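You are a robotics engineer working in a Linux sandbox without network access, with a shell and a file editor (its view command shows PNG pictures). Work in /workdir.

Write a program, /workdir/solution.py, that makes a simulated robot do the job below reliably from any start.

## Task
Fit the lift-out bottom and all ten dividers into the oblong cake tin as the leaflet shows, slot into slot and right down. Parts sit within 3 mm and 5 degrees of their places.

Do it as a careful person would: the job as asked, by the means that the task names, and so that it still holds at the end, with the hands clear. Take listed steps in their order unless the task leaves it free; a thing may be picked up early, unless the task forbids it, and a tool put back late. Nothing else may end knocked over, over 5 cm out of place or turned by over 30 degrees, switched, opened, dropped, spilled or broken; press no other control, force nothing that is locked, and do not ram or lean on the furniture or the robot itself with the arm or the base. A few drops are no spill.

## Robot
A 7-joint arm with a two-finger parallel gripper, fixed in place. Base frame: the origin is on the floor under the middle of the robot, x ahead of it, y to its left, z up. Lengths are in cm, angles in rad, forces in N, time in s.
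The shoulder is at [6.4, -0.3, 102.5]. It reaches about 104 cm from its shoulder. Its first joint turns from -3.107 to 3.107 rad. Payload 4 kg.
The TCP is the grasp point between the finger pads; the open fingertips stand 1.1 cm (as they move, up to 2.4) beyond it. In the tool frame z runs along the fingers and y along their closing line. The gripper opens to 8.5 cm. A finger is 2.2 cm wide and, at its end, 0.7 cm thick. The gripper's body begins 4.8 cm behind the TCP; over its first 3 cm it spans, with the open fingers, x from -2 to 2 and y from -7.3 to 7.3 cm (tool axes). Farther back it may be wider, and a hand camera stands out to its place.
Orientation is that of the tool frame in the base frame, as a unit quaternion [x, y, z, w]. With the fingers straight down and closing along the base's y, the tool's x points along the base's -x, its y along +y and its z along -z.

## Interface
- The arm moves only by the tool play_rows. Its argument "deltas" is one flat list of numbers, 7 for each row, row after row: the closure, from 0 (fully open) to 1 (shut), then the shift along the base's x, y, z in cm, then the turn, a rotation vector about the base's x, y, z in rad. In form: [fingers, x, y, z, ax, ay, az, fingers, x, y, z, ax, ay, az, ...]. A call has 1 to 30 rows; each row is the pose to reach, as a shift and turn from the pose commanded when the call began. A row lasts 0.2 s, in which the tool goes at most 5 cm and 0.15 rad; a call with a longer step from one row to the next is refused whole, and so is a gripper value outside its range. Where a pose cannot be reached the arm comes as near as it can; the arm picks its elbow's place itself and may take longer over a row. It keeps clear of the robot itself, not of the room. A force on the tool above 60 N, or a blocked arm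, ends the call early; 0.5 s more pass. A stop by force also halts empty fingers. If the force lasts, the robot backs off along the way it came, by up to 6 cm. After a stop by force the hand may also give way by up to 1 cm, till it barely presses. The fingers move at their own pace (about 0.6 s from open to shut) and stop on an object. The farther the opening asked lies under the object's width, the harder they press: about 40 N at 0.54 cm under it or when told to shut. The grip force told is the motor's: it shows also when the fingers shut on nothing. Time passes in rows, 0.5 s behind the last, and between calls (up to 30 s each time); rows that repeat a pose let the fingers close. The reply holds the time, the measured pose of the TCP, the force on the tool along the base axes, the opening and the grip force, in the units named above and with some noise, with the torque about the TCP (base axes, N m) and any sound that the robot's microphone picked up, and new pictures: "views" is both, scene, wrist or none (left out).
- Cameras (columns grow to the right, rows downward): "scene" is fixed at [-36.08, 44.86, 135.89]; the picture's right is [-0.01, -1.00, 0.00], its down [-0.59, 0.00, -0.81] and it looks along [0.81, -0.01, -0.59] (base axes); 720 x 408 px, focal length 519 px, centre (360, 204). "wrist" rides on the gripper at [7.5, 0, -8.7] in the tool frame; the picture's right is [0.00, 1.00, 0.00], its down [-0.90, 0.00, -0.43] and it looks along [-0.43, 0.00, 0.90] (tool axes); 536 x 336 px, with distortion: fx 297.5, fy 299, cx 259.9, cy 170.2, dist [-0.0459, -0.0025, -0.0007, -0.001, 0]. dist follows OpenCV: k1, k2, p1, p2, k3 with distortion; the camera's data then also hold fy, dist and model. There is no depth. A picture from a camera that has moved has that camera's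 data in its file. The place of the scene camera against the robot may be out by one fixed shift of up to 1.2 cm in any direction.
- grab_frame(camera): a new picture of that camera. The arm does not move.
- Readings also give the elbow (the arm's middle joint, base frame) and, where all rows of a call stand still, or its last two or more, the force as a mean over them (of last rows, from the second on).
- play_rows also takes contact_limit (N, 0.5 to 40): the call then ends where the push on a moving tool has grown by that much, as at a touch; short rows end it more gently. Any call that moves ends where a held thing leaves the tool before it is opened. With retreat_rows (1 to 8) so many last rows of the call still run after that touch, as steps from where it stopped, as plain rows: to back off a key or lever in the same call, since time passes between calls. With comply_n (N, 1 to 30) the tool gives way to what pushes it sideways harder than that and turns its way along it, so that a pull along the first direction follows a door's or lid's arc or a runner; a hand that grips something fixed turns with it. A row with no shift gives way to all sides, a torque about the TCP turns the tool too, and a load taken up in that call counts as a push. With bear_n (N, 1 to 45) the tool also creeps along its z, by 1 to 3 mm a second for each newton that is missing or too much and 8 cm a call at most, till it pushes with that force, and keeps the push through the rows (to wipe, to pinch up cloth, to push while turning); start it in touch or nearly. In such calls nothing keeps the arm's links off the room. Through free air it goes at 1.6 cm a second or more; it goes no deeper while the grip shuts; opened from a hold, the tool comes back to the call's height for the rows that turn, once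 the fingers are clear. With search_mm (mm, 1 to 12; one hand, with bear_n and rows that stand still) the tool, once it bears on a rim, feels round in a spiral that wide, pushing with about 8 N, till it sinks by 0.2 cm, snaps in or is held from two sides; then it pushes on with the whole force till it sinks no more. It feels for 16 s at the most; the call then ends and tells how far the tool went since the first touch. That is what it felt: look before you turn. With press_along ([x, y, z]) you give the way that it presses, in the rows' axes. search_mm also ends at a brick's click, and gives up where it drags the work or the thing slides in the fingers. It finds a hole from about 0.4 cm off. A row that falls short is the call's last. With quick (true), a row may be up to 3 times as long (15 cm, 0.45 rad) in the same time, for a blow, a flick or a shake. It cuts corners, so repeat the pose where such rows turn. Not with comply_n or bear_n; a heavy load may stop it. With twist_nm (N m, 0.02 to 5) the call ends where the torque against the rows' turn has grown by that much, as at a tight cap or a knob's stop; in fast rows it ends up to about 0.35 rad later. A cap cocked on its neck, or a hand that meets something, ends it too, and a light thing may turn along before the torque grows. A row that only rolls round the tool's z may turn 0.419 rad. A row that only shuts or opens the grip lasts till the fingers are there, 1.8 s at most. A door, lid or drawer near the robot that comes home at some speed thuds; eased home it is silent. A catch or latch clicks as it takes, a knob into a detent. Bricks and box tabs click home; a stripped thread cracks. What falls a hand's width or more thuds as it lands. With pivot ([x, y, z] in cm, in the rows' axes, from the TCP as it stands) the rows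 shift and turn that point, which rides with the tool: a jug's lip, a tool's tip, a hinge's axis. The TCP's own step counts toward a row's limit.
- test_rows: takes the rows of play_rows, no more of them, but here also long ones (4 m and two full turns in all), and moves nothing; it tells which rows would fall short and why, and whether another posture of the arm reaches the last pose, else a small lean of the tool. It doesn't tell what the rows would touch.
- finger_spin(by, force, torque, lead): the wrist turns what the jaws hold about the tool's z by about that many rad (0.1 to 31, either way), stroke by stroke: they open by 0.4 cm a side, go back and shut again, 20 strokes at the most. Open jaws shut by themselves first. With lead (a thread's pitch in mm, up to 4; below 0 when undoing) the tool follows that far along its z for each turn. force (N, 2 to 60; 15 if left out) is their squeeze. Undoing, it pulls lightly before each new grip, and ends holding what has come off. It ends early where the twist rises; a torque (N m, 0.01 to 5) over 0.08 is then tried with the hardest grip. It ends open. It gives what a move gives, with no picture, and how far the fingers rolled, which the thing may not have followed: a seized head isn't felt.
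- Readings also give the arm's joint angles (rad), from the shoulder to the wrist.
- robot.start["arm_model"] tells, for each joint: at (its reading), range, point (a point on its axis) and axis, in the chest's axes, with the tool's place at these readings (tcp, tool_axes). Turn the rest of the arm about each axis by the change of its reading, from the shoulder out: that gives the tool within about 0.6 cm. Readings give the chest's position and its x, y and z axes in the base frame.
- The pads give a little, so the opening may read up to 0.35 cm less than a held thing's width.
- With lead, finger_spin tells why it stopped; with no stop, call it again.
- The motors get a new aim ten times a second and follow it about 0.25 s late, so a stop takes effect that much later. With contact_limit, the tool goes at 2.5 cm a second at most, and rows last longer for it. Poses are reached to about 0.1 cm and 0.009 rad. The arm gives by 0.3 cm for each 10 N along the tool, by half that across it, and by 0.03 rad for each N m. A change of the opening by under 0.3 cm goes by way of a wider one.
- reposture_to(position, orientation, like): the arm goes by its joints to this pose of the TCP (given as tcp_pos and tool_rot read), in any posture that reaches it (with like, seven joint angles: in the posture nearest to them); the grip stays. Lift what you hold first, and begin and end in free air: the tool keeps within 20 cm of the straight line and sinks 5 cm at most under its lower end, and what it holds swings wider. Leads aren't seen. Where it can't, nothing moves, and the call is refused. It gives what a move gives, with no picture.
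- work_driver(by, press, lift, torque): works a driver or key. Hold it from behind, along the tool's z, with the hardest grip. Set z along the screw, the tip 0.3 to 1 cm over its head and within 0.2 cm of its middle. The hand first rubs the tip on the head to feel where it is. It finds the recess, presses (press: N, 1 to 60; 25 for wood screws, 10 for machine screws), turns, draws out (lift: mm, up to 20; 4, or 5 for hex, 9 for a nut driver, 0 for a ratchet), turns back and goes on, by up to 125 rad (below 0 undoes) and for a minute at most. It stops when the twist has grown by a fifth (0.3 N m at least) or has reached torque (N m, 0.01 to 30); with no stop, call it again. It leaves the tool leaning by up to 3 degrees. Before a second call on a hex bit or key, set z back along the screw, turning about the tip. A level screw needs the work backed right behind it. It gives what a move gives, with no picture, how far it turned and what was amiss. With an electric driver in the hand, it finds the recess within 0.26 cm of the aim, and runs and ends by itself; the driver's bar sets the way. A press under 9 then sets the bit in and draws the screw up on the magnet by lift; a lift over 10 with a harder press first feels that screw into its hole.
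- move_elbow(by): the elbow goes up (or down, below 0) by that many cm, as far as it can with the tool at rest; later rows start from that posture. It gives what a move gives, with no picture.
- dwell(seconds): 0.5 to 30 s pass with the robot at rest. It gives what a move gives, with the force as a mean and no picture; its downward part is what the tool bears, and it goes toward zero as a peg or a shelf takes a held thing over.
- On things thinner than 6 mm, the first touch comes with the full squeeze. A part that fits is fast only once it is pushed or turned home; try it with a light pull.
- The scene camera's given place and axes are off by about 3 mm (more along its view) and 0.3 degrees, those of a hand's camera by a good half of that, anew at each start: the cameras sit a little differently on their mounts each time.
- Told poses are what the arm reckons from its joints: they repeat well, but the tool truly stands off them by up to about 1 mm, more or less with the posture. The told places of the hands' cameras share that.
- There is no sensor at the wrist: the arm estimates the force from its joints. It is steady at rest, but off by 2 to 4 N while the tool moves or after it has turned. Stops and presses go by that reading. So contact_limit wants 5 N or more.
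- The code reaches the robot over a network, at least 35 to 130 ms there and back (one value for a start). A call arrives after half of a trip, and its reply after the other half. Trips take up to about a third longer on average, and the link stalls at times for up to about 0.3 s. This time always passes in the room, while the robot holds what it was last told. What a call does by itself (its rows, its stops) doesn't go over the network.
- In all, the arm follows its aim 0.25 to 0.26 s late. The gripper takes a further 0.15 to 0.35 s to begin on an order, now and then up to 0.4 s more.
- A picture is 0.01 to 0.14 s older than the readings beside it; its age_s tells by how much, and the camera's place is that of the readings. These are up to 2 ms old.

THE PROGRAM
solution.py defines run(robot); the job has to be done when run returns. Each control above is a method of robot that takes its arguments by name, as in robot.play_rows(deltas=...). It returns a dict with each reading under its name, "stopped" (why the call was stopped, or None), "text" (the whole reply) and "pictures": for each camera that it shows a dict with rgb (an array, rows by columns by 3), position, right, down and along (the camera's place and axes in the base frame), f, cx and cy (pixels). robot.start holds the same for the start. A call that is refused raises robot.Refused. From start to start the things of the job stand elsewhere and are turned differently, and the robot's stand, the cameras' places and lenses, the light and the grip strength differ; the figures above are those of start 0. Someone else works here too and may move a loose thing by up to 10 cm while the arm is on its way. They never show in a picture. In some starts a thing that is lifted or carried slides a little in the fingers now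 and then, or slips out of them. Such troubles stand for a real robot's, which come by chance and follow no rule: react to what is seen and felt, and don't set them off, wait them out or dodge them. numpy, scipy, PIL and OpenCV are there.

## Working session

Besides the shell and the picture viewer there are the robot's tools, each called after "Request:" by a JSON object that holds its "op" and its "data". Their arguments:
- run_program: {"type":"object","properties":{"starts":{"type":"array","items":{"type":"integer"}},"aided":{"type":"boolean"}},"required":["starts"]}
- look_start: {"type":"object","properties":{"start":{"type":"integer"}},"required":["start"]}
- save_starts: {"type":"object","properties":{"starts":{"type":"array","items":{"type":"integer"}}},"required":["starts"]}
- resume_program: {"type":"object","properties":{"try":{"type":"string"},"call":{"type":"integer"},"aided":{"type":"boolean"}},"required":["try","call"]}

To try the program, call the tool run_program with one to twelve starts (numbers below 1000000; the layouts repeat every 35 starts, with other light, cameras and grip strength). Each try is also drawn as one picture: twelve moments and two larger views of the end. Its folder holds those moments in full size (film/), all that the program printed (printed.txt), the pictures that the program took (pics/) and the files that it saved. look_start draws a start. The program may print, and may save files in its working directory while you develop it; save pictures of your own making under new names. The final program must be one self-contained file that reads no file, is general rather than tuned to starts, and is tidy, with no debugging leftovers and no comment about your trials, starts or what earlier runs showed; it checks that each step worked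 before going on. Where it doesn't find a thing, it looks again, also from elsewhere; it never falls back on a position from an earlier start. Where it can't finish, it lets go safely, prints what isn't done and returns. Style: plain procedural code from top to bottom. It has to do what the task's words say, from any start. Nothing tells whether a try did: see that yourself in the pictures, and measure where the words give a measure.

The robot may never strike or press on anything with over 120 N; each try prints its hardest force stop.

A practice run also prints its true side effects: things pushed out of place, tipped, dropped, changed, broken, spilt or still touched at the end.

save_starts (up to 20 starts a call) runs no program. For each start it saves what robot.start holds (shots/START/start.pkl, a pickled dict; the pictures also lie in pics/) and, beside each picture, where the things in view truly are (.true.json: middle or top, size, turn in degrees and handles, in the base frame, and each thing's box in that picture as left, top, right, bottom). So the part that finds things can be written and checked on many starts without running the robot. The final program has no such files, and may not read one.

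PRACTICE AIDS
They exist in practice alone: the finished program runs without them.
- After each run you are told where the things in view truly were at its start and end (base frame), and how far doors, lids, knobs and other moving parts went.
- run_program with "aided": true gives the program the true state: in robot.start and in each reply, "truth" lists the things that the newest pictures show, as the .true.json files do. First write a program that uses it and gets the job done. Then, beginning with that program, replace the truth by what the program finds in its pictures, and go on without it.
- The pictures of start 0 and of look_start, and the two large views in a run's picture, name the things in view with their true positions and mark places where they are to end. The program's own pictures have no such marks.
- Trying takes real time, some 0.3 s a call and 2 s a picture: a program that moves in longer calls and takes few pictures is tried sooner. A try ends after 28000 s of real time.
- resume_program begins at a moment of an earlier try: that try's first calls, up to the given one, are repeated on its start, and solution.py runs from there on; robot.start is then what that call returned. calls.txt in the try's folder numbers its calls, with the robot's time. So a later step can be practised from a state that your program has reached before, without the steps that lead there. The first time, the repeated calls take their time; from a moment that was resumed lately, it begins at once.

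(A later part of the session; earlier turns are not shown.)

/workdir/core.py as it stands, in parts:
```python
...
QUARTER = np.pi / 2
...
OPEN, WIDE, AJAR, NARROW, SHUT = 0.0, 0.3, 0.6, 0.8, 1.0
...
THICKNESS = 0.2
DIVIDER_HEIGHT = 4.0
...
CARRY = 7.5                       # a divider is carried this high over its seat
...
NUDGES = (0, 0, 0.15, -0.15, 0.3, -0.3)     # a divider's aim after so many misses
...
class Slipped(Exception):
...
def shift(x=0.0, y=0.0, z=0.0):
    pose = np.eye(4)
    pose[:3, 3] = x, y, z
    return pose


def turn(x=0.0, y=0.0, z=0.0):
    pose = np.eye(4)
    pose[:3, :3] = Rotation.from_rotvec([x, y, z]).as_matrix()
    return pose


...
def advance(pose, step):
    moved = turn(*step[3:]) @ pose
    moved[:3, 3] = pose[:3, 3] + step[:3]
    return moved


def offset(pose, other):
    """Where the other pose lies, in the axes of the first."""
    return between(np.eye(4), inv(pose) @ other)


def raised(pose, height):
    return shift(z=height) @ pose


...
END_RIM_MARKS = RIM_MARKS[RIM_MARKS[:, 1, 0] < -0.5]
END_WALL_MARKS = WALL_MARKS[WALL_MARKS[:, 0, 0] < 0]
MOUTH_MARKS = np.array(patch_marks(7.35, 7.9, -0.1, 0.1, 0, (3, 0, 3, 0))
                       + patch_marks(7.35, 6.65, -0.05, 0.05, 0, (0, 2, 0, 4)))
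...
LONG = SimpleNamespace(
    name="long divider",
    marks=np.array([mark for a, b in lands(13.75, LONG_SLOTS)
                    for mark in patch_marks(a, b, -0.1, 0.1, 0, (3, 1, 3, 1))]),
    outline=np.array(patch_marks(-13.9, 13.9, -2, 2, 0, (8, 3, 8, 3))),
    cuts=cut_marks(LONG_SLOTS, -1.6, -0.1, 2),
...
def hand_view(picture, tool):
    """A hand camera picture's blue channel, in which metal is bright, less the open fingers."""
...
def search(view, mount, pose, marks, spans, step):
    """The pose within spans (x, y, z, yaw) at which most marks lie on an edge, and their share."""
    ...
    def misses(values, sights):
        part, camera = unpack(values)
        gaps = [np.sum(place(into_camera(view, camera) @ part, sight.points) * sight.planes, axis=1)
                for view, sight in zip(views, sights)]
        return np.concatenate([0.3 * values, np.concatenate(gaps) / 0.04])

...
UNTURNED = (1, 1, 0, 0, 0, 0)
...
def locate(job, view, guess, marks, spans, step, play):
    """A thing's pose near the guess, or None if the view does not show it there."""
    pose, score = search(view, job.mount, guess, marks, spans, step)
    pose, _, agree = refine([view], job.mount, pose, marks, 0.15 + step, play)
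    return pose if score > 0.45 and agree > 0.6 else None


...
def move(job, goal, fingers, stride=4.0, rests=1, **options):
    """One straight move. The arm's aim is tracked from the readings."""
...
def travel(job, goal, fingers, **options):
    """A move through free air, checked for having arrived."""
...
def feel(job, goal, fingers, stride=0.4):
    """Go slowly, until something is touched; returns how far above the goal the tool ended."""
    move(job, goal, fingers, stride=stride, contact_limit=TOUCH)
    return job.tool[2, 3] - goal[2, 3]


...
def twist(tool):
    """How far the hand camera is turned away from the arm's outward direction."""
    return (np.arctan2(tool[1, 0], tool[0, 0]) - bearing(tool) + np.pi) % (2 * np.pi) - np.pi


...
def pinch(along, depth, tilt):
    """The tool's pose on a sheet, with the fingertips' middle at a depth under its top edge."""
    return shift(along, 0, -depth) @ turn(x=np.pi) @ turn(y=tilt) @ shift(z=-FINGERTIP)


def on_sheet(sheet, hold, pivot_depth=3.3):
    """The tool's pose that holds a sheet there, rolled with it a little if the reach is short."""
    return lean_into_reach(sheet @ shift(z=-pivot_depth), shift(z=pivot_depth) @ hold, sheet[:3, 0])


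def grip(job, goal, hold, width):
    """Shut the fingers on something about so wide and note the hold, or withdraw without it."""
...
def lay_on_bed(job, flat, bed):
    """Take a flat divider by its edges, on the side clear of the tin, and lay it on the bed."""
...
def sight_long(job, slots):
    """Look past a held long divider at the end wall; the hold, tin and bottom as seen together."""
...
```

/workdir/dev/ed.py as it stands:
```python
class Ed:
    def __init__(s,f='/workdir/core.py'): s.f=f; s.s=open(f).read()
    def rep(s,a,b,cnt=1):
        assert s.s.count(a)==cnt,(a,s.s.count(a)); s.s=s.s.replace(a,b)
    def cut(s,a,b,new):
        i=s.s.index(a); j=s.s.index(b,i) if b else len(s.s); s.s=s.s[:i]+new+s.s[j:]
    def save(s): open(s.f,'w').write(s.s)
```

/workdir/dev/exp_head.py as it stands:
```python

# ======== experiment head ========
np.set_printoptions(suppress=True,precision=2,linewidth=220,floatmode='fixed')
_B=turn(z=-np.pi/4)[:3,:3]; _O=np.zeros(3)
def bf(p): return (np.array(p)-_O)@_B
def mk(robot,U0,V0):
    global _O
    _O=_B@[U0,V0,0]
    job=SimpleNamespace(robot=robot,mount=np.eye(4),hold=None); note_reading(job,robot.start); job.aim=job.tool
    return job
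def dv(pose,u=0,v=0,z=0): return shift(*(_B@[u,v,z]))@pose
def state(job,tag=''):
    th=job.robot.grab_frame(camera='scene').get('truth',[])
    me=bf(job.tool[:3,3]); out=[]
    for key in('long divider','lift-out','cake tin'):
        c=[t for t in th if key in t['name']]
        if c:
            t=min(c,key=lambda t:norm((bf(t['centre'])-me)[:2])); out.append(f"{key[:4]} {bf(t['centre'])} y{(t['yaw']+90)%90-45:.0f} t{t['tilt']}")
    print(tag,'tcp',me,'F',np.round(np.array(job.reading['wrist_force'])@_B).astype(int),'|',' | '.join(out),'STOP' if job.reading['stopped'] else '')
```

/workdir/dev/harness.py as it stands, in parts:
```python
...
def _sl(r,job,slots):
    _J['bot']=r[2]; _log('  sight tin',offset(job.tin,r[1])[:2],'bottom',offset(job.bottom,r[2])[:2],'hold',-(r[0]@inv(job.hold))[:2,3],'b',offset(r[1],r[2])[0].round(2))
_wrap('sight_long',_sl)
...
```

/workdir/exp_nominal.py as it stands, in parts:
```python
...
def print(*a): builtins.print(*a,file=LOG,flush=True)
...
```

```bash
cd /workdir; grep -hE "locate (12|14|[0-9]+) |sight" runs/037_start12/log.txt | grep -B3 sight | cut -c1-150 | head -50; echo; for d in runs/020_start* runs/018_start* runs/037_start* runs/033_start*; do grep -B3 "sight tin" $d/log.txt | grep "locate 12 " | awk '{print $(NF-2), $NF}'; done | sort | uniq -c | sort -k2 | head -70
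```

```text
  locate 12 [-10.72  12.08  86.20   0.26] score 0.92 agree 1.00
  locate 14 [-2.89  8.20 78.57  0.09] score 1.00 agree 1.00
  locate 24 [-2.81  8.19 80.27  0.02] score 0.77 agree 0.87
  sight tin [0.12 0.00] bottom [0.08 0.04] hold [-0.46 -0.19] b 0.07
  locate 12 [-11.02  11.92  86.10  -0.10] score 0.71 agree 0.75
  locate 14 [-3.02  8.20 78.57  0.09] score 0.94 agree 0.93
  locate 24 [-2.95  7.99 80.27  0.02] score 0.79 agree 0.87
  sight tin [-0.01  0.00] bottom [-0.05 -0.16] hold [-0.25  0.02] b 0.07
  locate 12 [-11.11  11.93  86.08   0.15] score 0.75 agree 0.75
  locate 14 [-3.04  8.20 78.57  0.09] score 0.94 agree 0.93
  locate 24 [-2.96  7.90 80.27  0.02] score 0.69 agree 0.91
  sight tin [-0.03 -0.00] bottom [-0.07 -0.25] hold [-0.10 -0.02] b 0.08
  locate 12 [-11.20  12.00  86.14   0.10] score 0.76 agree 0.75
  locate 14 [-3.04  8.20 78.57  0.09] score 0.90 agree 0.93
  locate 24 [-2.99  7.89 80.27  0.02] score 0.64 agree 0.83
  sight tin [-0.03 -0.00] bottom [-0.09 -0.26] hold [ 0.01 -0.17] b 0.06
  locate 12 [-11.18  11.95  86.13  -0.22] score 0.76 agree 0.75
  locate 14 [-3.01  8.20 78.57  0.09] score 0.93 agree 0.93
  locate 24 [-2.95  7.91 80.27  0.02] score 0.57 agree 0.78
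  sight tin [ 0.00 -0.00] bottom [-0.05 -0.24] hold [-0.01 -0.05] b 0.06
  locate 12 [-11.17  12.00  86.16   0.14] score 0.75 agree 0.75
  locate 14 [-3.00  8.20 78.57  0.09] score 0.91 agree 0.93
  locate 24 [-2.94  7.89 80.27  0.02] score 0.55 agree 0.67
  sight tin [0.01 0.00] bottom [-0.05 -0.26] hold [-0.03 -0.08] b 0.06
--
  locate 12 [-10.79  12.10  86.18  -0.27] score 0.74 agree 0.83
  locate 14 [-3.01  8.20 78.57  0.09] score 0.96 agree 1.00
  locate 24 [-2.97  7.92 80.27  0.02] score 0.68 agree 0.95
  sight tin [ 0.00 -0.00] bottom [-0.07 -0.24] hold [-0.40 -0.20] b 0.04
  locate 12 None score 0.55 agree 0.58
  locate 14 [-3.04  8.20 78.57  0.09] score 0.93 agree 0.93
  sight tin [0.00 0.00] bottom [0.00 0.00] hold [0.00 0.00] b 0.11
  locate 12 None score 0.57 agree 0.58
  locate 14 [-3.04  8.20 78.57  0.09] score 0.96 agree 1.00
  sight tin [0.00 0.00] bottom [0.00 0.00] hold [0.00 0.00] b 0.11
  locate 12 None score 0.60 agree 0.58
  locate 14 [-3.02  8.20 78.57  0.09] score 0.93 agree 1.00
  sight tin [0.00 0.00] bottom [0.00 0.00] hold [-0.00  0.00] b 0.11
  locate 12 None score 0.66 agree 0.58
  locate 14 [-3.01  8.20 78.57  0.09] score 0.86 agree 0.93
  sight tin [0.00 0.00] bottom [0.00 0.00] hold [0.00 0.00] b 0.11
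  locate 12 None score 0.57 agree 0.58
  locate 14 [-3.03  8.20 78.57  0.09] score 0.90 agree 0.93
  sight tin [0.00 0.00] bottom [0.00 0.00] hold [0.00 0.00] b 0.11
--
  locate 12 [-10.54  12.12  86.24  -0.37] score 0.78 agree 0.75
  locate 14 [-3.00  8.20 78.57  0.09] score 0.87 agree 1.00
  locate 24 [-2.97  8.03 80.27  0.02] score 0.69 agree 0.91
  sight tin [ 0.01 -0.00] bottom [-0.08 -0.13] hold [-0.71 -0.16] b 0.03
  locate 12 [-11.16  11.86  86.17   0.01] score 0.75 agree 0.75

      1 0.50 0.25
      1 0.52 0.67
      3 0.52 0.75
      1 0.54 0.75
      2 0.54 0.83
      2 0.55 0.58
      2 0.55 0.83
      3 0.57 0.58
      1 0.57 0.67
      1 0.57 0.83
      1 0.58 0.83
      1 0.59 0.58
      1 0.59 0.75
      1 0.59 0.83
      2 0.60 0.58
      1 0.60 0.83
      2 0.62 0.58
      1 0.63 0.58
      1 0.63 0.83
      1 0.64 0.58
      1 0.64 0.83
      2 0.65 0.83
      2 0.66 0.58
      1 0.67 0.83
      1 0.68 0.75
      1 0.68 0.83
      1 0.69 0.83
      2 0.70 0.83
      1 0.71 0.75
      1 0.71 0.83
      1 0.72 0.83
      1 0.73 0.75
      1 0.73 0.83
      1 0.74 0.75
      1 0.74 0.83
      4 0.75 0.75
      2 0.75 0.83
      3 0.76 0.75
      2 0.76 0.83
      1 0.78 0.75
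      1 0.79 0.83
      3 0.80 0.83
      1 0.80 1.00
      3 0.81 0.83
      1 0.82 0.83
      1 0.86 1.00
      1 0.88 0.83
      1 0.88 1.00
      2 0.89 0.83
      3 0.90 0.83
      1 0.90 1.00
      2 0.92 1.00
      2 0.93 1.00
      3 0.94 1.00
      6 0.95 1.00
      9 0.96 1.00
     10 0.97 1.00
     20 0.98 1.00
     18 0.99 1.00
     26 1.00 1.00
```

```bash
cd /workdir; for d in runs/0{17,18,20,29,33,37}_start*; do case $d in *037_start12) continue;; esac; grep -h "sight tin" $d/log.txt | sed -E 's/.*hold \[ *([-0-9.]+) +([-0-9.]+)\].*/\1 \2/' | sed "s|^|$(basename $d) |"; done > /tmp/h.txt; python3 - <<'E'
import numpy as np
L=[l.split() for l in open('/tmp/h.txt')]
a=np.array([[float(x) for x in l[1:]] for l in L]); print(len(a), a.mean(0), a.std(0)); 
print(np.percentile(a[:,0],[0,1,5,50,95,99,100]), np.percentile(a[:,1],[0,1,5,50,95,99,100]))
for l,r in zip(L,a):
    if abs(r[0])>.2 or abs(r[1])>.15: print(l)
E
grep -E "DROP|take|lowered|LEVEL|sight" runs/037_start12/log.txt | cut -c1-170 | head -24
```

```text
  take [ 10.82 -10.15  79.97  -0.01] None call 16 ff 0.0
  take [13.99 -9.71 79.97  0.36] [-0.03  0.02  0.00] call 23 ff 37.7
  take [ 10.78 -10.08  79.97  -0.04] [ 0.00 -0.01  0.00] call 31 ff 36.8
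  bottom lowered True call 43
  take [-21.37  -0.16  78.17  -0.04] [-0.01 -0.05 -0.01] call 53 ff 36.8
DROP lo [-21.40  -0.20] side -1 h 5.2 -> [(array([-19.32,  -0.10,  75.70]), 2, 95)] call 60
  take [-25.57  -0.14  78.17  -0.04] [-0.02  0.06  0.00] call 66 ff 37.2
  sight tin [0.12 0.00] bottom [0.08 0.04] hold [-0.46 -0.19] b 0.07
  lowered 1.07 call 76
  LEVELLED dz 0.05 call 81
  sight tin [-0.01  0.00] bottom [-0.05 -0.16] hold [-0.25  0.02] b 0.07
  lowered 1.94 call 88
  LEVELLED dz 0.20 call 93
  sight tin [-0.03 -0.00] bottom [-0.07 -0.25] hold [-0.10 -0.02] b 0.08
  lowered 1.76 call 101
  LEVELLED dz 0.02 call 106
  sight tin [-0.03 -0.00] bottom [-0.09 -0.26] hold [ 0.01 -0.17] b 0.06
  lowered 1.72 call 113
  LEVELLED dz -0.26 call 118
  sight tin [ 0.00 -0.00] bottom [-0.05 -0.24] hold [-0.01 -0.05] b 0.06
  lowered 1.99 call 125
  LEVELLED dz -0.01 call 130
  sight tin [0.01 0.00] bottom [-0.05 -0.26] hold [-0.03 -0.08] b 0.06
  lowered 2.56 call 135Traceback (most recent call last):
  File "<stdin>", line 3, in <module>
ValueError: could not convert string to float: 'sight'
```

View /workdir/dev/m.png

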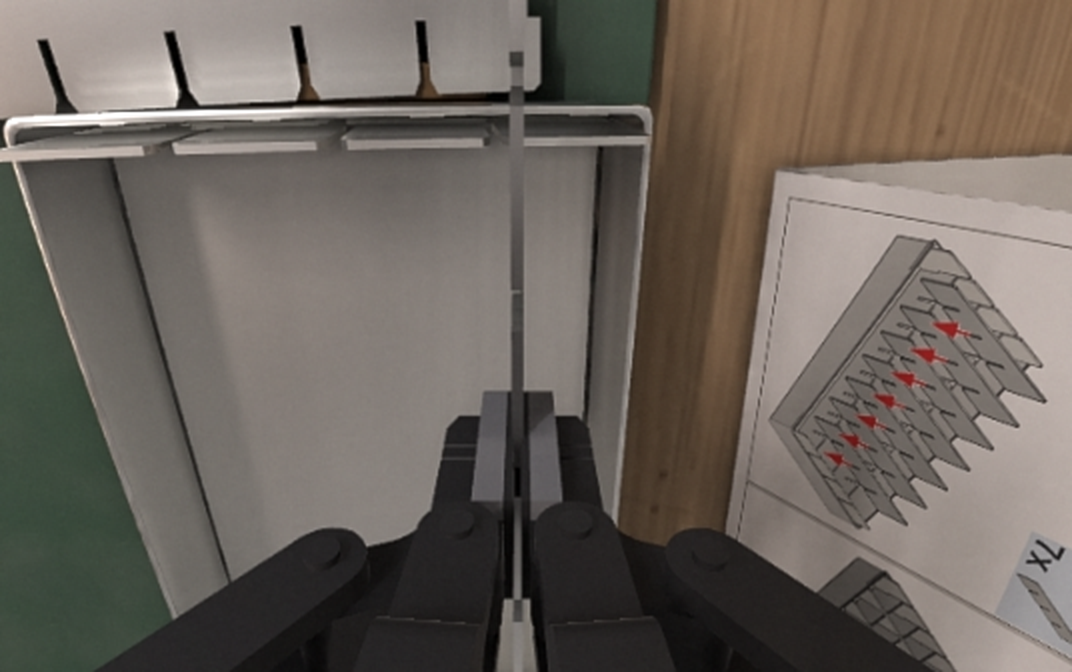

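```bash
cd /workdir; python3 - <<'E'
import numpy as np,glob,re
L=[]
for f in sorted(glob.glob('runs/0*_start*/log.txt')):
    if '037_start12' in f or not any(k in f for k in('/018','/020','/029','/033','/037','/017')): continue
    prev=''
    lines=open(f).read().split('\n')
    for i,l in enumerate(lines):
        m=re.search(r'sight tin.*hold \[ *([-0-9.]+) +([-0-9.]+)',l)
        if m:
            sc=[x for x in lines[i-3:i] if 'locate 12 ' in x]
            low=next((x for x in lines[i:] if 'lowered' in x),'')
            L.append((f[5:16],float(m[1]),float(m[2]),sc[0][-22:] if sc else '',low))
a=np.array([l[1:3] for l in L]); print(len(a), a.mean(0), a.std(0)); 
print(np.percentile(a[:,0],[0,1,5,50,95,99,100]), np.percentile(a[:,1],[0,1,5,50,95,99,100]))
for l,r in zip(L,a):
    if abs(r[0])>.2 or abs(r[1])>.13: print(l)
E
```

```text
172 [-0.02034884  0.04331395] [0.08886818 0.05537457]
[-0.24   -0.2058 -0.17   -0.01    0.129   0.2029  0.23  ] [-0.17   -0.1087 -0.0445  0.04    0.1345  0.1829  0.23  ]
('020_start29', 0.06, 0.14, ' score 1.00 agree 1.00', '  lowered 0.60 call 44')
('020_start29', 0.06, 0.14, ' score 1.00 agree 1.00', '  lowered -0.00 call 183')
('020_start5/', -0.17, -0.17, ' score 0.99 agree 1.00', '  lowered 0.02 call 76')
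('029_start1/', 0.21, 0.05, ' score 1.00 agree 1.00', '')
('029_start4/', -0.24, 0.08, ' score 0.98 agree 1.00', '')
('033_start10', -0.02, 0.17, ' score 1.00 agree 1.00', '  lowered 0.56 call 41')
('033_start10', 0.02, 0.23, ' score 0.75 agree 0.75', '  lowered -0.17 call 71')
('033_start10', 0.23, 0.19, ' score 0.80 agree 1.00', '  lowered 1.12 call 89')
('033_start10', -0.07, 0.18, ' score 0.98 agree 1.00', '  lowered 0.48 call 109')
('033_start6/', -0.02, 0.14, ' score 0.98 agree 1.00', '  lowered 0.02 call 48')
('037_start13', -0.22, -0.02, ' score 0.99 agree 1.00', '  lowered 0.04 call 44')
('037_start6/', -0.01, 0.17, ' score 0.99 agree 1.00', '  lowered 0.01 call 52')
('037_start6/', -0.04, 0.16, ' score 0.95 agree 1.00', '  lowered -0.01 call 95')
```

```bash
cd /workdir; cat > dev/edit12.py <<'E'
from ed import Ed
e=Ed()
e.rep('''    """A move through free air, checked for having arrived."""
    for _ in range(2):
''','''    """A move through free air, checked for having arrived. A wide turn goes by the outward side."""
    swing = twist(goal) - twist(job.aim)
    if abs(swing) > 2.5:
        move(job, advance(job.aim, np.r_[0, 0, 0, 0, 0, swing / 2]), fingers)
    for _ in range(2):
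''')
e.rep('''    swing = twist(bed @ hold) - twist(flat @ hold)
    halfway = on_sheet(raised(flat, 9) @ turn(z=swing / 2), hold)
    travel(job, halfway, WIDE)
    travel(job, on_sheet(raised(flat, 5), hold), WIDE)
''','''    travel(job, on_sheet(raised(flat, 6), hold), WIDE)
''')
e.rep('''    taken = grip(job, raised(job.aim, 0.3), hold, DIVIDER_HEIGHT)
    travel(job, on_sheet(raised(flat, 8), hold), SHUT, stride=1.0)
    travel(job, halfway, SHUT, stride=1.5)
    if taken:
        travel''','''    if grip(job, raised(job.aim, 0.1), hold, DIVIDER_HEIGHT):
        travel(job, on_sheet(raised(flat, 9), hold), SHUT, stride=1.0)
        travel''')
e.cut('def sight_long','def lower_divider','''def sight_long(job, slots):
    """Look past a held long divider at the end wall; its error in the hold, the tin and the bottom."""
    travel(job, on_sheet(job.bottom @ slots @ shift(8.3, 0, CARRY), job.hold, 1.0), SHUT, rests=3,
           views="wrist")
    view = hand_view(job.reading["pictures"]["wrist"], job.tool)
    held = job.tool @ inv(job.hold)
    sheet = locate(job, view, held, MOUTH_MARKS, (0.6, 0.25, 0, 0), 0.05, UNTURNED)
    if sheet is None or norm(offset(held, sheet)[:2]) > 0.33:
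        sheet = held
    tin = locate(job, view, job.tin, END_RIM_MARKS, (0.35, 0, 0, 0), 0.06, UNTURNED)
    if tin is not None:
        middle = job.bottom @ shift(offset(job.bottom, tin)[0])
        bottom = locate(job, view, middle, END_WALL_MARKS, (0.3, 0.4, 0, 0), 0.06, UNTURNED)
        if bottom is not None:
            return inv(held) @ sheet, tin, bottom
    return np.eye(4), job.tin, job.bottom


''')
e.rep('''        tin, bottom = job.tin, job.bottom
        if kind is LONG:
            job.hold, tin, bottom = sight_long(job, slots)
''','''        error, tin, bottom = np.eye(4), job.tin, job.bottom
        if kind is LONG:
            error, tin, bottom = sight_long(job, slots)
''')
e.rep('''        seat = seat @ shift(NUDGES[misses[0]], NUDGES[misses[1]])
''','''        seat = seat @ shift(NUDGES[misses[0]], NUDGES[misses[1]]) @ inv(error)
''')
e.rep('''"""The pose of a divider in the rack. One that lies, or stands on the bars, gets a slot first."""''','''"""A divider's pose in the rack. One that lies, or stands on the bars, gets a slot first."""''')
e.rep('''"""Look past a held long divider at the end wall; its error in the hold, the tin and the bottom."""''','''"""Look past a held long divider at the end wall; its error in the hold, the tin, the bottom."""''')
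e.save()
E
(cd dev; python3 edit12.py); awk 'length>100{print FILENAME": "FNR}' core.py
sed -i "s/'hold',-(r\[0\]@inv(job.hold))\[:2,3\]/'hold',r[0][:2,3]/" dev/harness.py; grep -n "_sl(r" -A1 dev/harness.py | cut -c1-250
grep -E "DROP|LIES|FALLEN|GRIP|SCOOP" runs/037_start0/log.txt | cut -c1-170 | head -20
cat > dev/e8.py <<'E'

def run(robot):
    job=mk(robot,*STAND)
    job.board=shift(*_O)@shift(z=74.2)@turn(z=-np.pi/4)
    def tr():
        for cam in ('scene','wrist'):
            th=[t for t in robot.grab_frame(camera=cam).get('truth',[]) if 'long divider' in t['name'] and bf(t['centre'])[0]<-15]
            if th: return th[0]
    def flat_true():
        t=tr(); c=np.array(t['centre']); return shift(c[0],c[1],75.8)@turn(z=np.radians((t['yaw']+45)%180-45))
    def s():
        t=tr(); return '(%.1f %.1f %d y%d)'%(bf(t['centre'])[0],t['centre'][2]-74.2,90-t['tilt'],(t['yaw']+90)%90-45)+('STOP' if job.reading['stopped'] else '')
    for lean,U,stages in TRIALS:
        bed=job.board@shift(U,-3.7,1.6)@turn(z=QUARTER)
        for _ in range(3):
            try: lay_on_bed(job,flat_true(),bed); break
            except Slipped: move(job,raised(job.aim,3),WIDE); print('  slipped',s())
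        out=['laid',s()]
        if bf(tr()['centre'])[0]<-30: return
        tool=lambda ahead,height: bed@shift(0,ahead,height)@turn(x=lean)@pinch(0,0,0)
        travel(job,tool(stages[0][0],6),AJAR)
        for i,st in enumerate(stages):
            feel(job,tool(*st),AJAR,stride=0.3)
            if i: out.append(s())
        move(job,job.aim,SHUT,rests=5)
        print(lean,U,stages[2:],*out,s(),'op',job.reading['opening'],'depth %.2f'%(2.4-(inv(job.tool)@np.r_[tr()['centre'],1])[2]+2))
        fin=stages[-1]
        if job.reading['opening']>.1: move(job,raised(job.aim,0.5),SHUT); move(job,tool(fin[0]-4,fin[1]),SHUT,stride=0.5)
        move(job,job.aim,AJAR,rests=4); move(job,tool(-4.5,1.3),AJAR,stride=0.4); travel(job,tool(-4.5,7),AJAR)
        travel(job,on_sheet(raised(bed,9),pinch(0,1.6,0)),AJAR)
STAND=(-8,61.5)
A=((-1.25,.69),(.2,.69)); B=((-1.25,.42),(.2,.42))
TRIALS=[(.82,-26.9,B+((1.45,1.85),)),(.94,-26.9,A+((1.05,1.65),)),(.94,-26.9,A+((.3,1.65),(1.05,1.65))),(.82,-26.9,B+((.4,1.85),(1.45,1.85))),
 (.94,-27.2,A+((.3,1.65),(1.05,1.65))),(.94,-26.6,A+((.3,1.65),(1.05,1.65))),(.94,-26.9,A+((.3,1.95),(1.35,1.85))),(.94,-26.9,A+((1.05,1.65),)),(.82,-26.9,B+((.4,1.85),(1.45,1.85)))]
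E
cat core.py dev/exp_head.py dev/e8.py > solution.py
```

```text
60:def _sl(r,job,slots):
61-    _J['bot']=r[2]; _log('  sight tin',offset(job.tin,r[1])[:2],'bottom',offset(job.bottom,r[2])[:2],'hold',r[0][:2,3],'b',offset(r[1],r[2])[0].round(2))
DROP lo [-25.70  -0.00] side 1 h 2.9 -> [(array([-29.90,   0.02,  76.20]), 0, 5), (array([-27.64,   0.02,  75.70]), 0, 90)] call 58
 LIES [(array([-27.64,   0.02,  75.70]), 0, 90)] call 87
   FALLEN [-27.73  -0.10] 180 [1.0, 0.4, 0.95] true [(array([-27.64,   0.02,  75.70]), 0, 90)] call 91
   GRIP 4.0 True op 3.98 z 2.23
   FALLEN [-27.09  -3.82] 0 [1.0, 0.93, 0.38] true [(array([-27.00,  -3.73,  75.70]), 0, 90)] call 105
   GRIP 0.2 False op 3.47 z 5.10
   SCOOP False
   FALLEN [-29.32  -3.43] -7 [0.58, 0.98, 0.94, 0.39] true [(array([-29.26,  -3.45,  75.70]), -6, 90)] call 117
   GRIP 4.0 True op 3.98 z 2.22
   FALLEN [-27.09  -3.98] 1 [0.96, 0.93, 0.39] true [(array([-27.00,  -3.87,  75.70]), 1, 90)] call 131
   SCOOP True
DROP lo [-25.70   0.00] side -1 h 6.1 -> [(array([-22.83,   0.16,  75.70]), 0, 90)] call 153
 LIES [(array([-22.83,   0.16,  75.70]), 0, 90)] call 161
   FALLEN [-22.93   0.13] -0 [1.0, 0.95, 0.39] true [(array([-22.83,   0.16,  75.70]), 0, 90)] call 165
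   GRIP 4.0 True op 3.98 z 2.20
   FALLEN [-27.09  -3.82] 0 [1.0, 0.94, 0.38] true [(array([-27.00,  -3.73,  75.70]), 0, 90)] call 179
   GRIP 0.2 False op 3.39 z 5.10
   SCOOP False
   FALLEN [-29.46  -3.66] -7 [0.6, 1.0, 0.95, 0.39] true [(array([-29.34,  -3.52,  75.70]), -7, 90)] call 191
   GRIP 4.0 True op 3.98 z 2.20
```

Request:
{"op": "resume_program", "data": {"try": "037_start0", "call": 105, "aided": true}}

```text
start 0: the program ran to its end; ended at 624 s after 242 calls; force stops 0; side effects: none; picture: runs/038_start0/film.png
truly, at the start (base frame, cm): lift-out bottom middle [28.6, 44.2, 77.1], turned -45.0 degrees; long divider middle [16.8, 70.2, 76.2], turned 45.0 degrees; long divider middle [19.7, 67.2, 76.2], turned 45.0 degrees; long divider middle [22.7, 64.3, 76.2], turned 45.0 degrees; short divider middle [44.9, 23.0, 76.2], turned -45.0 degrees; short divider middle [48.1, 26.2, 76.2], turned -45.0 degrees; short divider middle [51.3, 29.3, 76.2], turned -45.0 degrees; short divider middle [54.4, 32.5, 76.2], turned -45.0 degrees; short divider middle [57.6, 35.7, 76.2], turned -45.0 degrees; short divider middle [60.8, 38.9, 76.2], turned -45.0 degrees; short divider middle [64.0, 42.1, 76.2], turned -45.0 degrees; divider board middle [37.8, 49.1, 74.3], turned -45.0 degrees; oblong cake tin middle [41.6, 57.1, 76.4], turned -45.0 degrees
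truly, at the end (base frame, cm): lift-out bottom middle [41.5, 57.0, 77.4], turned -45.0 degrees; long divider middle [41.5, 57.1, 76.7], turned 135.0 degrees; long divider middle [15.4, 66.3, 75.7], turned -135.0 degrees; long divider middle [44.3, 59.9, 76.7], turned 135.0 degrees; short divider middle [44.9, 23.0, 76.2], turned -45.0 degrees; short divider middle [48.1, 26.2, 76.2], turned -45.0 degrees; short divider middle [51.3, 29.3, 76.2], turned -45.0 degrees; short divider middle [54.4, 32.5, 76.2], turned -45.0 degrees; short divider middle [57.6, 35.7, 76.2], turned -45.0 degrees; short divider middle [60.8, 38.9, 76.2], turned -45.0 degrees; short divider middle [64.0, 42.1, 76.2], turned -45.0 degrees; green t-shirt middle [3.3, 79.6, 76.0], its own corners (two of the hem, then the upper outer ends) [[1.6, 84.3, 73.6], [2.8, 78.2, 76.1], [3.3, 92.2, 73.6], [-4.7, 75.9, 73.5]], the middle of its top edge [15.8, 80.8, 73.7], 20% lying open; wash tray middle [12.2, 88.5, 75.5], turned -45.0 degrees; oblong cake tin middle [41.5, 57.2, 76.4], turned -45.0 degrees; divider board middle [37.8, 49.1, 74.3], turned -45.0 degrees; orange t-shirt middle [21.0, 97.4, 76.0], its own corners (two of the hem, then the upper outer ends) [[22.8, 92.8, 73.6], [21.5, 98.9, 76.1], [21.0, 84.9, 73.6], [29.1, 101.2, 73.5]], the middle of its top edge [8.5, 96.2, 73.7], 20% lying open
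0.82 -26.9 ((1.45, 1.85),) laid (-26.9 1.5 0 y0) (-27.3 1.5 0 y0) (-28.1 2.2 26 y0) (-28.9 3.0 43 y0) op 0.2 depth 1.32
0.94 -26.9 ((1.05, 1.65),) laid (-26.9 1.5 0 y0) (-27.4 1.5 0 y0) (-28.1 2.0 17 y0) (-28.6 2.8 36 y0) op 0.2 depth 1.14
0.94 -26.9 ((0.3, 1.65), (1.05, 1.65)) laid (-26.9 1.5 0 y0) (-27.4 1.5 0 y0) (-27.5 1.9 12 y0) (-28.1 2.0 16 y0) (-28.6 2.8 36 y0) op 0.2 depth 1.23
0.82 -26.9 ((0.4, 1.85), (1.45, 1.85)) laid (-26.9 1.5 0 y0) (-27.3 1.5 0 y0) (-27.9 1.5 0 y0) (-27.9 1.5 0 y0) (-27.9 1.5 0 y0) op 0.0 depth 0.97
0.94 -27.2 ((0.3, 1.65), (1.05, 1.65)) laid (-27.2 1.5 0 y0) (-27.7 1.5 0 y0) (-28.1 1.9 12 y0) (-28.1 2.1 20 y0) (-28.8 2.9 36 y0) op 0.2 depth 1.35
0.94 -26.6 ((0.3, 1.65), (1.05, 1.65)) laid (-26.5 1.5 0 y0) (-27.0 1.5 0 y0) (-27.4 1.9 11 y0) (-28.0 1.9 14 y0) (-28.5 2.7 36 y0) op 0.2 depth 1.01
0.94 -26.9 ((0.3, 1.95), (1.35, 1.85)) laid (-26.9 1.5 0 y0) (-27.4 1.5 0 y0) (-28.0 1.8 11 y0) (-28.0 1.9 13 y0)STOP (-28.6 2.7 37 y0) op 0.2 depth 0.55
0.94 -26.9 ((1.05, 1.65),) laid (-26.9 1.5 0 y0) (-27.4 1.5 0 y1) (-28.1 2.0 17 y0) (-28.6 2.8 36 y0) op 0.2 depth 1.21
0.82 -26.9 ((0.4, 1.85), (1.45, 1.85)) laid (-26.9 1.5 0 y-1) (-27.2 1.5 0 y0) (-28.0 1.5 0 y0) (-28.0 1.5 0 y0) (-28.0 1.5 0 y0) op 0.0 depth 0.94
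```

```bash
cd /workdir; python3 - <<'E'
s=open('dev/e8.py').read()
s=s[:s.index('TRIALS=[')]
s=s.replace("for lean,U,stages in TRIALS:","for lean,U,stages,pert in TRIALS:").replace("lay_on_bed(job,flat_true(),bed)","lay_on_bed(job,flat_true(),bed@shift(0,pert[0])@turn(z=pert[1]))").replace("bed@shift(0,ahead,height)","bed@shift(0,ahead,height+pert[2])").replace("print(lean,U,stages[2:],","print(lean,U,len(stages),pert,")
s+='''P=[(.25,0,0),(-.25,0,0),(0,.025,0),(0,-.025,0),(0,0,.15),(0,0,-.12)]
TRIALS=[(.94,-27.0,A+st,p) for p in P for st in (((1.05,1.65),),((.35,1.6),(1.05,1.65)))]
'''
open('dev/e8.py','w').write(s)
E
cat core.py dev/exp_head.py dev/e8.py > solution.py
```

```text
(no output)
```

Request:
{"op": "resume_program", "data": {"try": "037_start0", "call": 105, "aided": true}}

```text
start 0: the program ran to its end; ended at 754 s after 324 calls; force stops 0; side effects: none; picture: runs/039_start0/film.png
truly, at the start (base frame, cm): lift-out bottom middle [28.6, 44.2, 77.1], turned -45.0 degrees; long divider middle [16.8, 70.2, 76.2], turned 45.0 degrees; long divider middle [19.7, 67.2, 76.2], turned 45.0 degrees; long divider middle [22.7, 64.3, 76.2], turned 45.0 degrees; short divider middle [44.9, 23.0, 76.2], turned -45.0 degrees; short divider middle [48.1, 26.2, 76.2], turned -45.0 degrees; short divider middle [51.3, 29.3, 76.2], turned -45.0 degrees; short divider middle [54.4, 32.5, 76.2], turned -45.0 degrees; short divider middle [57.6, 35.7, 76.2], turned -45.0 degrees; short divider middle [60.8, 38.9, 76.2], turned -45.0 degrees; short divider middle [64.0, 42.1, 76.2], turned -45.0 degrees; divider board middle [37.8, 49.1, 74.3], turned -45.0 degrees; oblong cake tin middle [41.6, 57.1, 76.4], turned -45.0 degrees
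truly, at the end (base frame, cm): lift-out bottom middle [41.5, 57.0, 77.4], turned -45.0 degrees; long divider middle [41.5, 57.1, 76.7], turned 135.0 degrees; long divider middle [18.0, 63.5, 75.7], turned -135.0 degrees; long divider middle [44.2, 59.9, 76.7], turned 135.0 degrees; short divider middle [44.9, 23.0, 76.2], turned -45.0 degrees; short divider middle [48.1, 26.2, 76.2], turned -45.0 degrees; short divider middle [51.3, 29.3, 76.2], turned -45.0 degrees; short divider middle [54.4, 32.5, 76.2], turned -45.0 degrees; short divider middle [57.6, 35.7, 76.2], turned -45.0 degrees; short divider middle [60.8, 38.9, 76.2], turned -45.0 degrees; short divider middle [64.0, 42.1, 76.2], turned -45.0 degrees; green t-shirt middle [3.3, 79.6, 76.0], its own corners (two of the hem, then the upper outer ends) [[1.6, 84.3, 73.6], [2.8, 78.2, 76.1], [3.3, 92.2, 73.6], [-4.7, 75.9, 73.5]], the middle of its top edge [15.8, 80.8, 73.7], 20% lying open; wash tray middle [12.2, 88.5, 75.5], turned -45.0 degrees; oblong cake tin middle [41.5, 57.2, 76.4], turned -45.0 degrees; divider board middle [37.8, 49.1, 74.3], turned -45.0 degrees; orange t-shirt middle [21.0, 97.4, 76.0], its own corners (two of the hem, then the upper outer ends) [[22.8, 92.8, 73.6], [21.5, 98.9, 76.1], [21.0, 84.9, 73.6], [29.1, 101.2, 73.5]], the middle of its top edge [8.5, 96.2, 73.7], 20% lying open
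0.94 -27.0 3 (0.25, 0, 0) laid (-27.3 1.5 0 y0) (-27.4 1.5 0 y0) (-28.1 2.0 18 y0) (-28.6 2.8 36 y0) op 0.2 depth 1.28
0.94 -27.0 4 (0.25, 0, 0) laid (-27.2 1.5 0 y0) (-27.5 1.5 0 y0) (-28.0 1.8 10 y0) (-28.1 2.0 18 y0) (-28.6 2.8 36 y0) op 0.2 depth 1.26
0.94 -27.0 3 (-0.25, 0, 0) laid (-26.6 1.5 0 y-1) (-27.4 1.5 0 y0) (-28.1 2.0 17 y0) (-28.6 2.8 36 y0) op 0.2 depth 1.32
0.94 -27.0 4 (-0.25, 0, 0) laid (-26.6 1.5 0 y0) (-27.5 1.5 0 y0) (-28.1 1.8 11 y0) (-28.1 2.0 17 y0) (-28.6 2.8 36 y0) op 0.2 depth 1.28
0.94 -27.0 3 (0, 0.025, 0) laid (-27.1 1.5 0 y2) (-27.6 1.5 0 y1) (-28.1 2.0 18 y0) (-28.6 2.9 36 y0) op 0.2 depth 1.34
0.94 -27.0 4 (0, 0.025, 0) laid (-27.0 1.5 0 y1) (-27.4 1.5 0 y0) (-28.0 1.8 10 y0) (-28.1 2.0 16 y0) (-28.6 2.8 36 y0) op 0.2 depth 1.37
0.94 -27.0 3 (0, -0.025, 0) laid (-27.0 1.5 0 y-2) (-27.5 1.5 0 y-1) (-28.1 2.0 17 y0) (-28.6 2.8 36 y0) op 0.2 depth 1.30
0.94 -27.0 4 (0, -0.025, 0) laid (-27.1 1.5 0 y-1) (-27.6 1.5 0 y0) (-28.0 1.8 11 y0) (-28.1 2.0 18 y0) (-28.6 2.9 36 y0) op 0.2 depth 1.39
0.94 -27.0 3 (0, 0, 0.15) laid (-26.9 1.5 0 y-1) (-27.8 1.5 0 y1) (-28.1 2.1 20 y0) (-28.7 2.9 36 y0) op 0.2 depth 1.26
0.94 -27.0 4 (0, 0, 0.15) laid (-27.0 1.5 0 y0) (-27.6 1.5 0 y0) (-28.1 1.8 12 y0) (-28.1 2.0 19 y0) (-28.8 2.9 36 y0) op 0.2 depth 1.18
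0.94 -27.0 3 (0, 0, -0.12) laid (-26.9 1.5 0 y0) (-27.4 1.5 0 y0) (-28.1 2.0 16 y0) (-28.5 2.7 36 y0) op 0.2 depth 1.40
0.94 -27.0 4 (0, 0, -0.12) laid (-27.0 1.5 0 y1) (-27.3 1.5 0 y0) (-27.9 1.8 8 y0) (-28.1 2.0 16 y0) (-28.6 2.8 36 y0) op 0.2 depth 1.48
```

```bash
cd /workdir; cat > dev/edit13.py <<'E'
from ed import Ed
e=Ed()
e.rep('turn(x=0.82)','turn(x=0.94)')
e.rep('((-1.25, 0.42), (0.2, 0.42), (1.45, 1.85))','((-1.25, 0.69), (0.2, 0.69), (1.05, 1.65))')
e.rep('pinch(0, 1.2, 0), THICKNESS','pinch(0, 1.3, 0), THICKNESS')
e.rep('bed=shift(-26.9,','bed=shift(-27.0,')
e.rep('bed=shift(23.5, -2.9,','bed=shift(23.5, -2.8,')
e.save()
E
(cd dev; python3 edit13.py); cat core.py dev/harness.py dev/e6.py > solution.py
```

```text
(no output)
```

Request:
{"op": "run_program", "data": {"starts": [0,13,22,6,10,12], "aided": true}}

```text
start 0: the program ran to its end; ended at 365 s after 192 calls; force stops 0; side effects: none; picture: runs/040_start0/film.png
truly, at the start (base frame, cm): lift-out bottom middle [28.6, 44.2, 77.1], turned -45.0 degrees; long divider middle [16.8, 70.2, 76.2], turned 45.0 degrees; long divider middle [19.7, 67.2, 76.2], turned 45.0 degrees; long divider middle [22.7, 64.3, 76.2], turned 45.0 degrees; short divider middle [44.9, 23.0, 76.2], turned -45.0 degrees; short divider middle [48.1, 26.2, 76.2], turned -45.0 degrees; short divider middle [51.3, 29.3, 76.2], turned -45.0 degrees; short divider middle [54.4, 32.5, 76.2], turned -45.0 degrees; short divider middle [57.6, 35.7, 76.2], turned -45.0 degrees; short divider middle [60.8, 38.9, 76.2], turned -45.0 degrees; short divider middle [64.0, 42.1, 76.2], turned -45.0 degrees; divider board middle [37.8, 49.1, 74.3], turned -45.0 degrees; oblong cake tin middle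 [41.6, 57.1, 76.4], turned -45.0 degrees
truly, at the end (base frame, cm): lift-out bottom middle [41.6, 57.2, 77.4], turned -45.0 degrees; long divider middle [41.6, 57.2, 76.7], turned 135.0 degrees; long divider middle [44.4, 60.0, 76.7], turned 135.0 degrees; long divider middle [29.1, 44.6, 76.2], turned -45.0 degrees; short divider middle [44.9, 23.0, 76.2], turned -45.0 degrees; short divider middle [48.1, 26.2, 76.2], turned -45.0 degrees; short divider middle [51.3, 29.3, 76.2], turned -45.0 degrees; short divider middle [54.4, 32.5, 76.2], turned -45.0 degrees; short divider middle [57.6, 35.7, 76.2], turned -45.0 degrees; short divider middle [60.8, 38.9, 76.2], turned -45.0 degrees; short divider middle [64.0, 42.1, 76.2], turned -45.0 degrees; divider board middle [37.8, 49.1, 74.3], turned -45.0 degrees; oblong cake tin middle [41.5, 57.2, 76.4], turned -45.0 degrees
A long divider is out of its rack slot and is put into one.
A long divider is out of its rack slot and is put into one.
A long divider is out of its rack slot and is put into one.
Not finished: no long divider was found on the board. Still to be fitted: 1 x long divider, 7 x short divider.

start 13: the program ran to its end; ended at 345 s after 169 calls; force stops 0; side effects: none; picture: runs/040_start13/film.png
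truly, at the start (base frame, cm): lift-out bottom middle [42.8, 37.1, 77.1], turned -45.0 degrees; long divider middle [30.9, 63.1, 76.2], turned 45.0 degrees; long divider middle [33.9, 60.2, 76.2], turned 45.0 degrees; long divider middle [36.8, 57.2, 76.2], turned 45.0 degrees; short divider middle [59.0, 15.9, 76.2], turned -45.0 degrees; short divider middle [62.2, 19.1, 76.2], turned -45.0 degrees; short divider middle [65.4, 22.3, 76.2], turned -45.0 degrees; short divider middle [68.6, 25.5, 76.2], turned -45.0 degrees; short divider middle [71.8, 28.6, 76.2], turned -45.0 degrees; short divider middle [75.0, 31.8, 76.2], turned -45.0 degrees; short divider middle [78.1, 35.0, 76.2], turned -45.0 degrees
truly, at the end (base frame, cm): lift-out bottom middle [55.7, 50.2, 77.4], turned -45.0 degrees; long divider middle [42.6, 36.8, 76.2], turned 135.0 degrees; long divider middle [55.7, 50.2, 76.7], turned 135.0 degrees; long divider middle [58.4, 53.0, 76.7], turned 135.0 degrees; short divider middle [59.0, 15.9, 76.2], turned -45.0 degrees; short divider middle [62.2, 19.1, 76.2], turned -45.0 degrees; short divider middle [65.4, 22.3, 76.2], turned -45.0 degrees; short divider middle [68.6, 25.5, 76.2], turned -45.0 degrees; short divider middle [71.8, 28.6, 76.2], turned -45.0 degrees; short divider middle [75.0, 31.8, 76.2], turned -45.0 degrees; short divider middle [78.1, 35.0, 76.2], turned -45.0 degrees; divider board middle [52.0, 42.1, 74.3], turned -45.0 degrees; oblong cake tin middle [55.7, 50.1, 76.4], turned -45.0 degrees
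A long divider stands 1.0 cm too high and is taken again.
A long divider is out of its rack slot and is put into one.
A long divider is out of its rack slot and is put into one.
Not finished: no long divider was found on the board. Still to be fitted: 1 x long divider, 7 x short divider.

start 22: the program ran to its end; ended at 425 s after 218 calls; force stops 0; side effects: none; picture: runs/040_start22/film.png
truly, at the start (base frame, cm): lift-out bottom middle [28.6, 37.1, 77.1], turned -45.0 degrees; long divider middle [16.8, 63.1, 76.2], turned 45.0 degrees; long divider middle [19.7, 60.2, 76.2], turned 45.0 degrees; long divider middle [22.7, 57.2, 76.2], turned 45.0 degrees; short divider middle [44.9, 15.9, 76.2], turned -45.0 degrees; short divider middle [48.1, 19.1, 76.2], turned -45.0 degrees; short divider middle [51.3, 22.3, 76.2], turned -45.0 degrees; short divider middle [54.4, 25.5, 76.2], turned -45.0 degrees; short divider middle [57.6, 28.6, 76.2], turned -45.0 degrees; short divider middle [60.8, 31.8, 76.2], turned -45.0 degrees; short divider middle [64.0, 35.0, 76.2], turned -45.0 degrees; folded maroon t-shirt middle [71.2, 11.4, 76.1], turned -44.0 degrees; folded grey t-shirt middle [71.5, 12.4, 74.0], turned -46.0 degrees
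truly, at the end (base frame, cm): lift-out bottom middle [41.7, 50.1, 77.4], turned -45.0 degrees; long divider middle [28.2, 36.9, 76.2], turned -45.0 degrees; long divider middle [41.7, 50.1, 76.7], turned 135.0 degrees; long divider middle [44.5, 52.9, 76.7], turned 135.0 degrees; short divider middle [44.9, 15.9, 76.2], turned -45.0 degrees; short divider middle [48.1, 19.1, 76.2], turned -45.0 degrees; short divider middle [51.3, 22.3, 76.2], turned -45.0 degrees; short divider middle [54.4, 25.5, 76.2], turned -45.0 degrees; short divider middle [57.6, 28.6, 76.2], turned -45.0 degrees; short divider middle [60.8, 31.8, 76.2], turned -45.0 degrees; short divider middle [64.0, 35.0, 76.2], turned -45.0 degrees; divider board middle [37.8, 42.1, 74.3], turned -45.0 degrees; oblong cake tin middle [41.6, 50.0, 76.4], turned -45.0 degrees
A long divider is out of its rack slot and is put into one.
A long divider is out of its rack slot and is put into one.
A long divider is out of its rack slot and is put into one.
A part has slipped out of the fingers.
A long divider is out of its rack slot and is put into one.
Not finished: no long divider was found on the board. Still to be fitted: 1 x long divider, 7 x short divider.

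start 6: the program ran to its end; ended at 608 s after 316 calls; force stops 0; side effects: none; picture: runs/040_start6/film.png
truly, at the start (base frame, cm): lift-out bottom middle [39.2, 26.5, 77.1], turned -45.0 degrees; long divider middle [27.4, 52.5, 76.2], turned 45.0 degrees; long divider middle [30.3, 49.6, 76.2], turned 45.0 degrees; long divider middle [33.3, 46.6, 76.2], turned 45.0 degrees; short divider middle [55.5, 5.3, 76.2], turned -45.0 degrees; short divider middle [58.7, 8.5, 76.2], turned -45.0 degrees; short divider middle [61.9, 11.7, 76.2], turned -45.0 degrees; short divider middle [65.1, 14.8, 76.2], turned -45.0 degrees; short divider middle [68.2, 18.0, 76.2], turned -45.0 degrees; short divider middle [71.4, 21.2, 76.2], turned -45.0 degrees; short divider middle [74.6, 24.4, 76.2], turned -45.0 degrees; divider board middle [48.4, 31.5, 74.3], turned -45.0 degrees; oblong cake tin middle [52.2, 39.5, 76.4], turned -45.0 degrees
truly, at the end (base frame, cm): lift-out bottom middle [52.4, 39.4, 77.4], turned -45.0 degrees; long divider middle [52.4, 39.5, 76.7], turned 135.0 degrees; long divider middle [38.3, 26.3, 76.2], turned -44.0 degrees; long divider middle [55.1, 42.2, 76.7], turned 135.0 degrees; short divider middle [55.5, 5.3, 76.2], turned -45.0 degrees; short divider middle [58.7, 8.5, 76.2], turned -45.0 degrees; short divider middle [61.9, 11.7, 76.2], turned -45.0 degrees; short divider middle [65.1, 14.8, 76.2], turned -45.0 degrees; short divider middle [68.2, 18.0, 76.2], turned -45.0 degrees; short divider middle [71.4, 21.2, 76.2], turned -45.0 degrees; short divider middle [74.6, 24.4, 76.2], turned -45.0 degrees; divider board middle [48.4, 31.5, 74.3], turned -45.0 degrees; oblong cake tin middle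 [52.2, 39.4, 76.4], turned -45.0 degrees; leaflet middle [66.5, 56.4, 86.3], turned -47.0 degrees
A long divider is out of its rack slot and is put into one.
A long divider stands 1.1 cm too high and is taken again.
A long divider stopped 1.1 cm over its seat and is lifted out again.
A long divider is out of its rack slot and is put into one.
A long divider is out of its rack slot and is put into one.
A long divider is out of its rack slot and is put into one.
A long divider is out of its rack slot and is put into one.
Not finished: no long divider was found on the board. Still to be fitted: 1 x long divider, 7 x short divider.

start 10: the program ran to its end; ended at 469 s after 235 calls; force stops 0; side effects: none; picture: runs/040_start10/film.png
truly, at the start (base frame, cm): lift-out bottom middle [32.2, 33.6, 77.1], turned -45.0 degrees; long divider middle [20.3, 59.6, 76.2], turned 45.0 degrees; long divider middle [23.3, 56.6, 76.2], turned 45.0 degrees; long divider middle [26.2, 53.7, 76.2], turned 45.0 degrees; short divider middle [48.4, 12.4, 76.2], turned -45.0 degrees; short divider middle [51.6, 15.6, 76.2], turned -45.0 degrees; short divider middle [54.8, 18.7, 76.2], turned -45.0 degrees; short divider middle [58.0, 21.9, 76.2], turned -45.0 degrees; short divider middle [61.2, 25.1, 76.2], turned -45.0 degrees; short divider middle [64.3, 28.3, 76.2], turned -45.0 degrees; short divider middle [67.5, 31.5, 76.2], turned -45.0 degrees; divider board middle [41.4, 38.5, 74.3], turned -45.0 degrees
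truly, at the end (base frame, cm): lift-out bottom middle [45.1, 46.6, 77.4], turned -45.0 degrees; long divider middle [21.3, 53.0, 75.9], turned -136.0 degrees; long divider middle [19.5, 54.7, 75.7], turned -134.0 degrees; long divider middle [47.9, 49.4, 76.7], turned 135.0 degrees; short divider middle [48.4, 12.4, 76.2], turned -45.0 degrees; short divider middle [51.6, 15.6, 76.2], turned -45.0 degrees; short divider middle [54.8, 18.7, 76.2], turned -45.0 degrees; short divider middle [58.0, 21.9, 76.2], turned -45.0 degrees; short divider middle [61.2, 25.1, 76.2], turned -45.0 degrees; short divider middle [64.3, 28.3, 76.2], turned -45.0 degrees; short divider middle [67.5, 31.5, 76.2], turned -45.0 degrees; divider board middle [41.4, 38.5, 74.3], turned -45.0 degrees; oblong cake tin middle [45.1, 46.6, 76.4], turned -45.0 degrees
A long divider is out of its rack slot and is put into one.
A long divider stands 2.1 cm too high and is taken again.
A long divider stopped 2.0 cm over its seat and is lifted out again.
A long divider stopped 1.3 cm over its seat and is lifted out again.
A long divider stopped 1.7 cm over its seat and is lifted out again.
A long divider stopped 1.7 cm over its seat and is lifted out again.
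A long divider stopped 1.8 cm over its seat and is lifted out again.
A long divider stopped 0.9 cm over its seat and is lifted out again.
A long divider is out of its rack slot and is put into one.
Not finished: no long divider was found on the board. Still to be fitted: 2 x long divider, 7 x short divider.

start 12: the program ran to its end; ended at 880 s after 427 calls; force stops 0; side effects: none; picture: runs/040_start12/film.png
truly, at the start (base frame, cm): lift-out bottom middle [39.2, 40.7, 77.1], turned -45.0 degrees; long divider middle [27.4, 66.7, 76.2], turned 45.0 degrees; long divider middle [30.3, 63.7, 76.2], turned 45.0 degrees; long divider middle [33.3, 60.7, 76.2], turned 45.0 degrees; short divider middle [55.5, 19.4, 76.2], turned -45.0 degrees; short divider middle [58.7, 22.6, 76.2], turned -45.0 degrees; short divider middle [61.9, 25.8, 76.2], turned -45.0 degrees; short divider middle [65.1, 29.0, 76.2], turned -45.0 degrees; short divider middle [68.2, 32.2, 76.2], turned -45.0 degrees; short divider middle [71.4, 35.4, 76.2], turned -45.0 degrees; short divider middle [74.6, 38.5, 76.2], turned -45.0 degrees
truly, at the end (base frame, cm): lift-out bottom middle [52.2, 53.6, 77.4], turned -45.0 degrees; long divider middle [49.4, 50.9, 76.7], turned 135.0 degrees; long divider middle [52.2, 53.6, 76.7], turned 135.0 degrees; long divider middle [54.9, 56.4, 76.7], turned 135.0 degrees; short divider middle [44.7, 61.1, 76.7], turned 45.0 degrees; short divider middle [47.2, 58.6, 76.7], turned 45.0 degrees; short divider middle [49.7, 56.1, 76.7], turned 45.0 degrees; short divider middle [52.2, 53.7, 76.7], turned 45.0 degrees; short divider middle [54.7, 51.2, 76.7], turned 45.0 degrees; short divider middle [57.2,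 48.7, 76.7], turned 45.0 degrees; short divider middle [59.7, 46.3, 76.7], turned 45.0 degrees; oblong cake tin middle [52.2, 53.6, 76.4], turned -45.0 degrees; divider board middle [48.4, 45.6, 74.3], turned -45.0 degrees; leaflet middle [76.6, 65.6, 86.3], turned -42.0 degrees
A long divider is out of its rack slot and is put into one.
A long divider is out of its rack slot and is put into one.
A long divider is out of its rack slot and is put into one.
A short divider is out of its rack slot and is put into one.
A short divider is out of its rack slot and is put into one.
A short divider is out of its rack slot and is put into one.
A short divider is out of its rack slot and is put into one.
The bottom and all ten dividers are in the tin.
```

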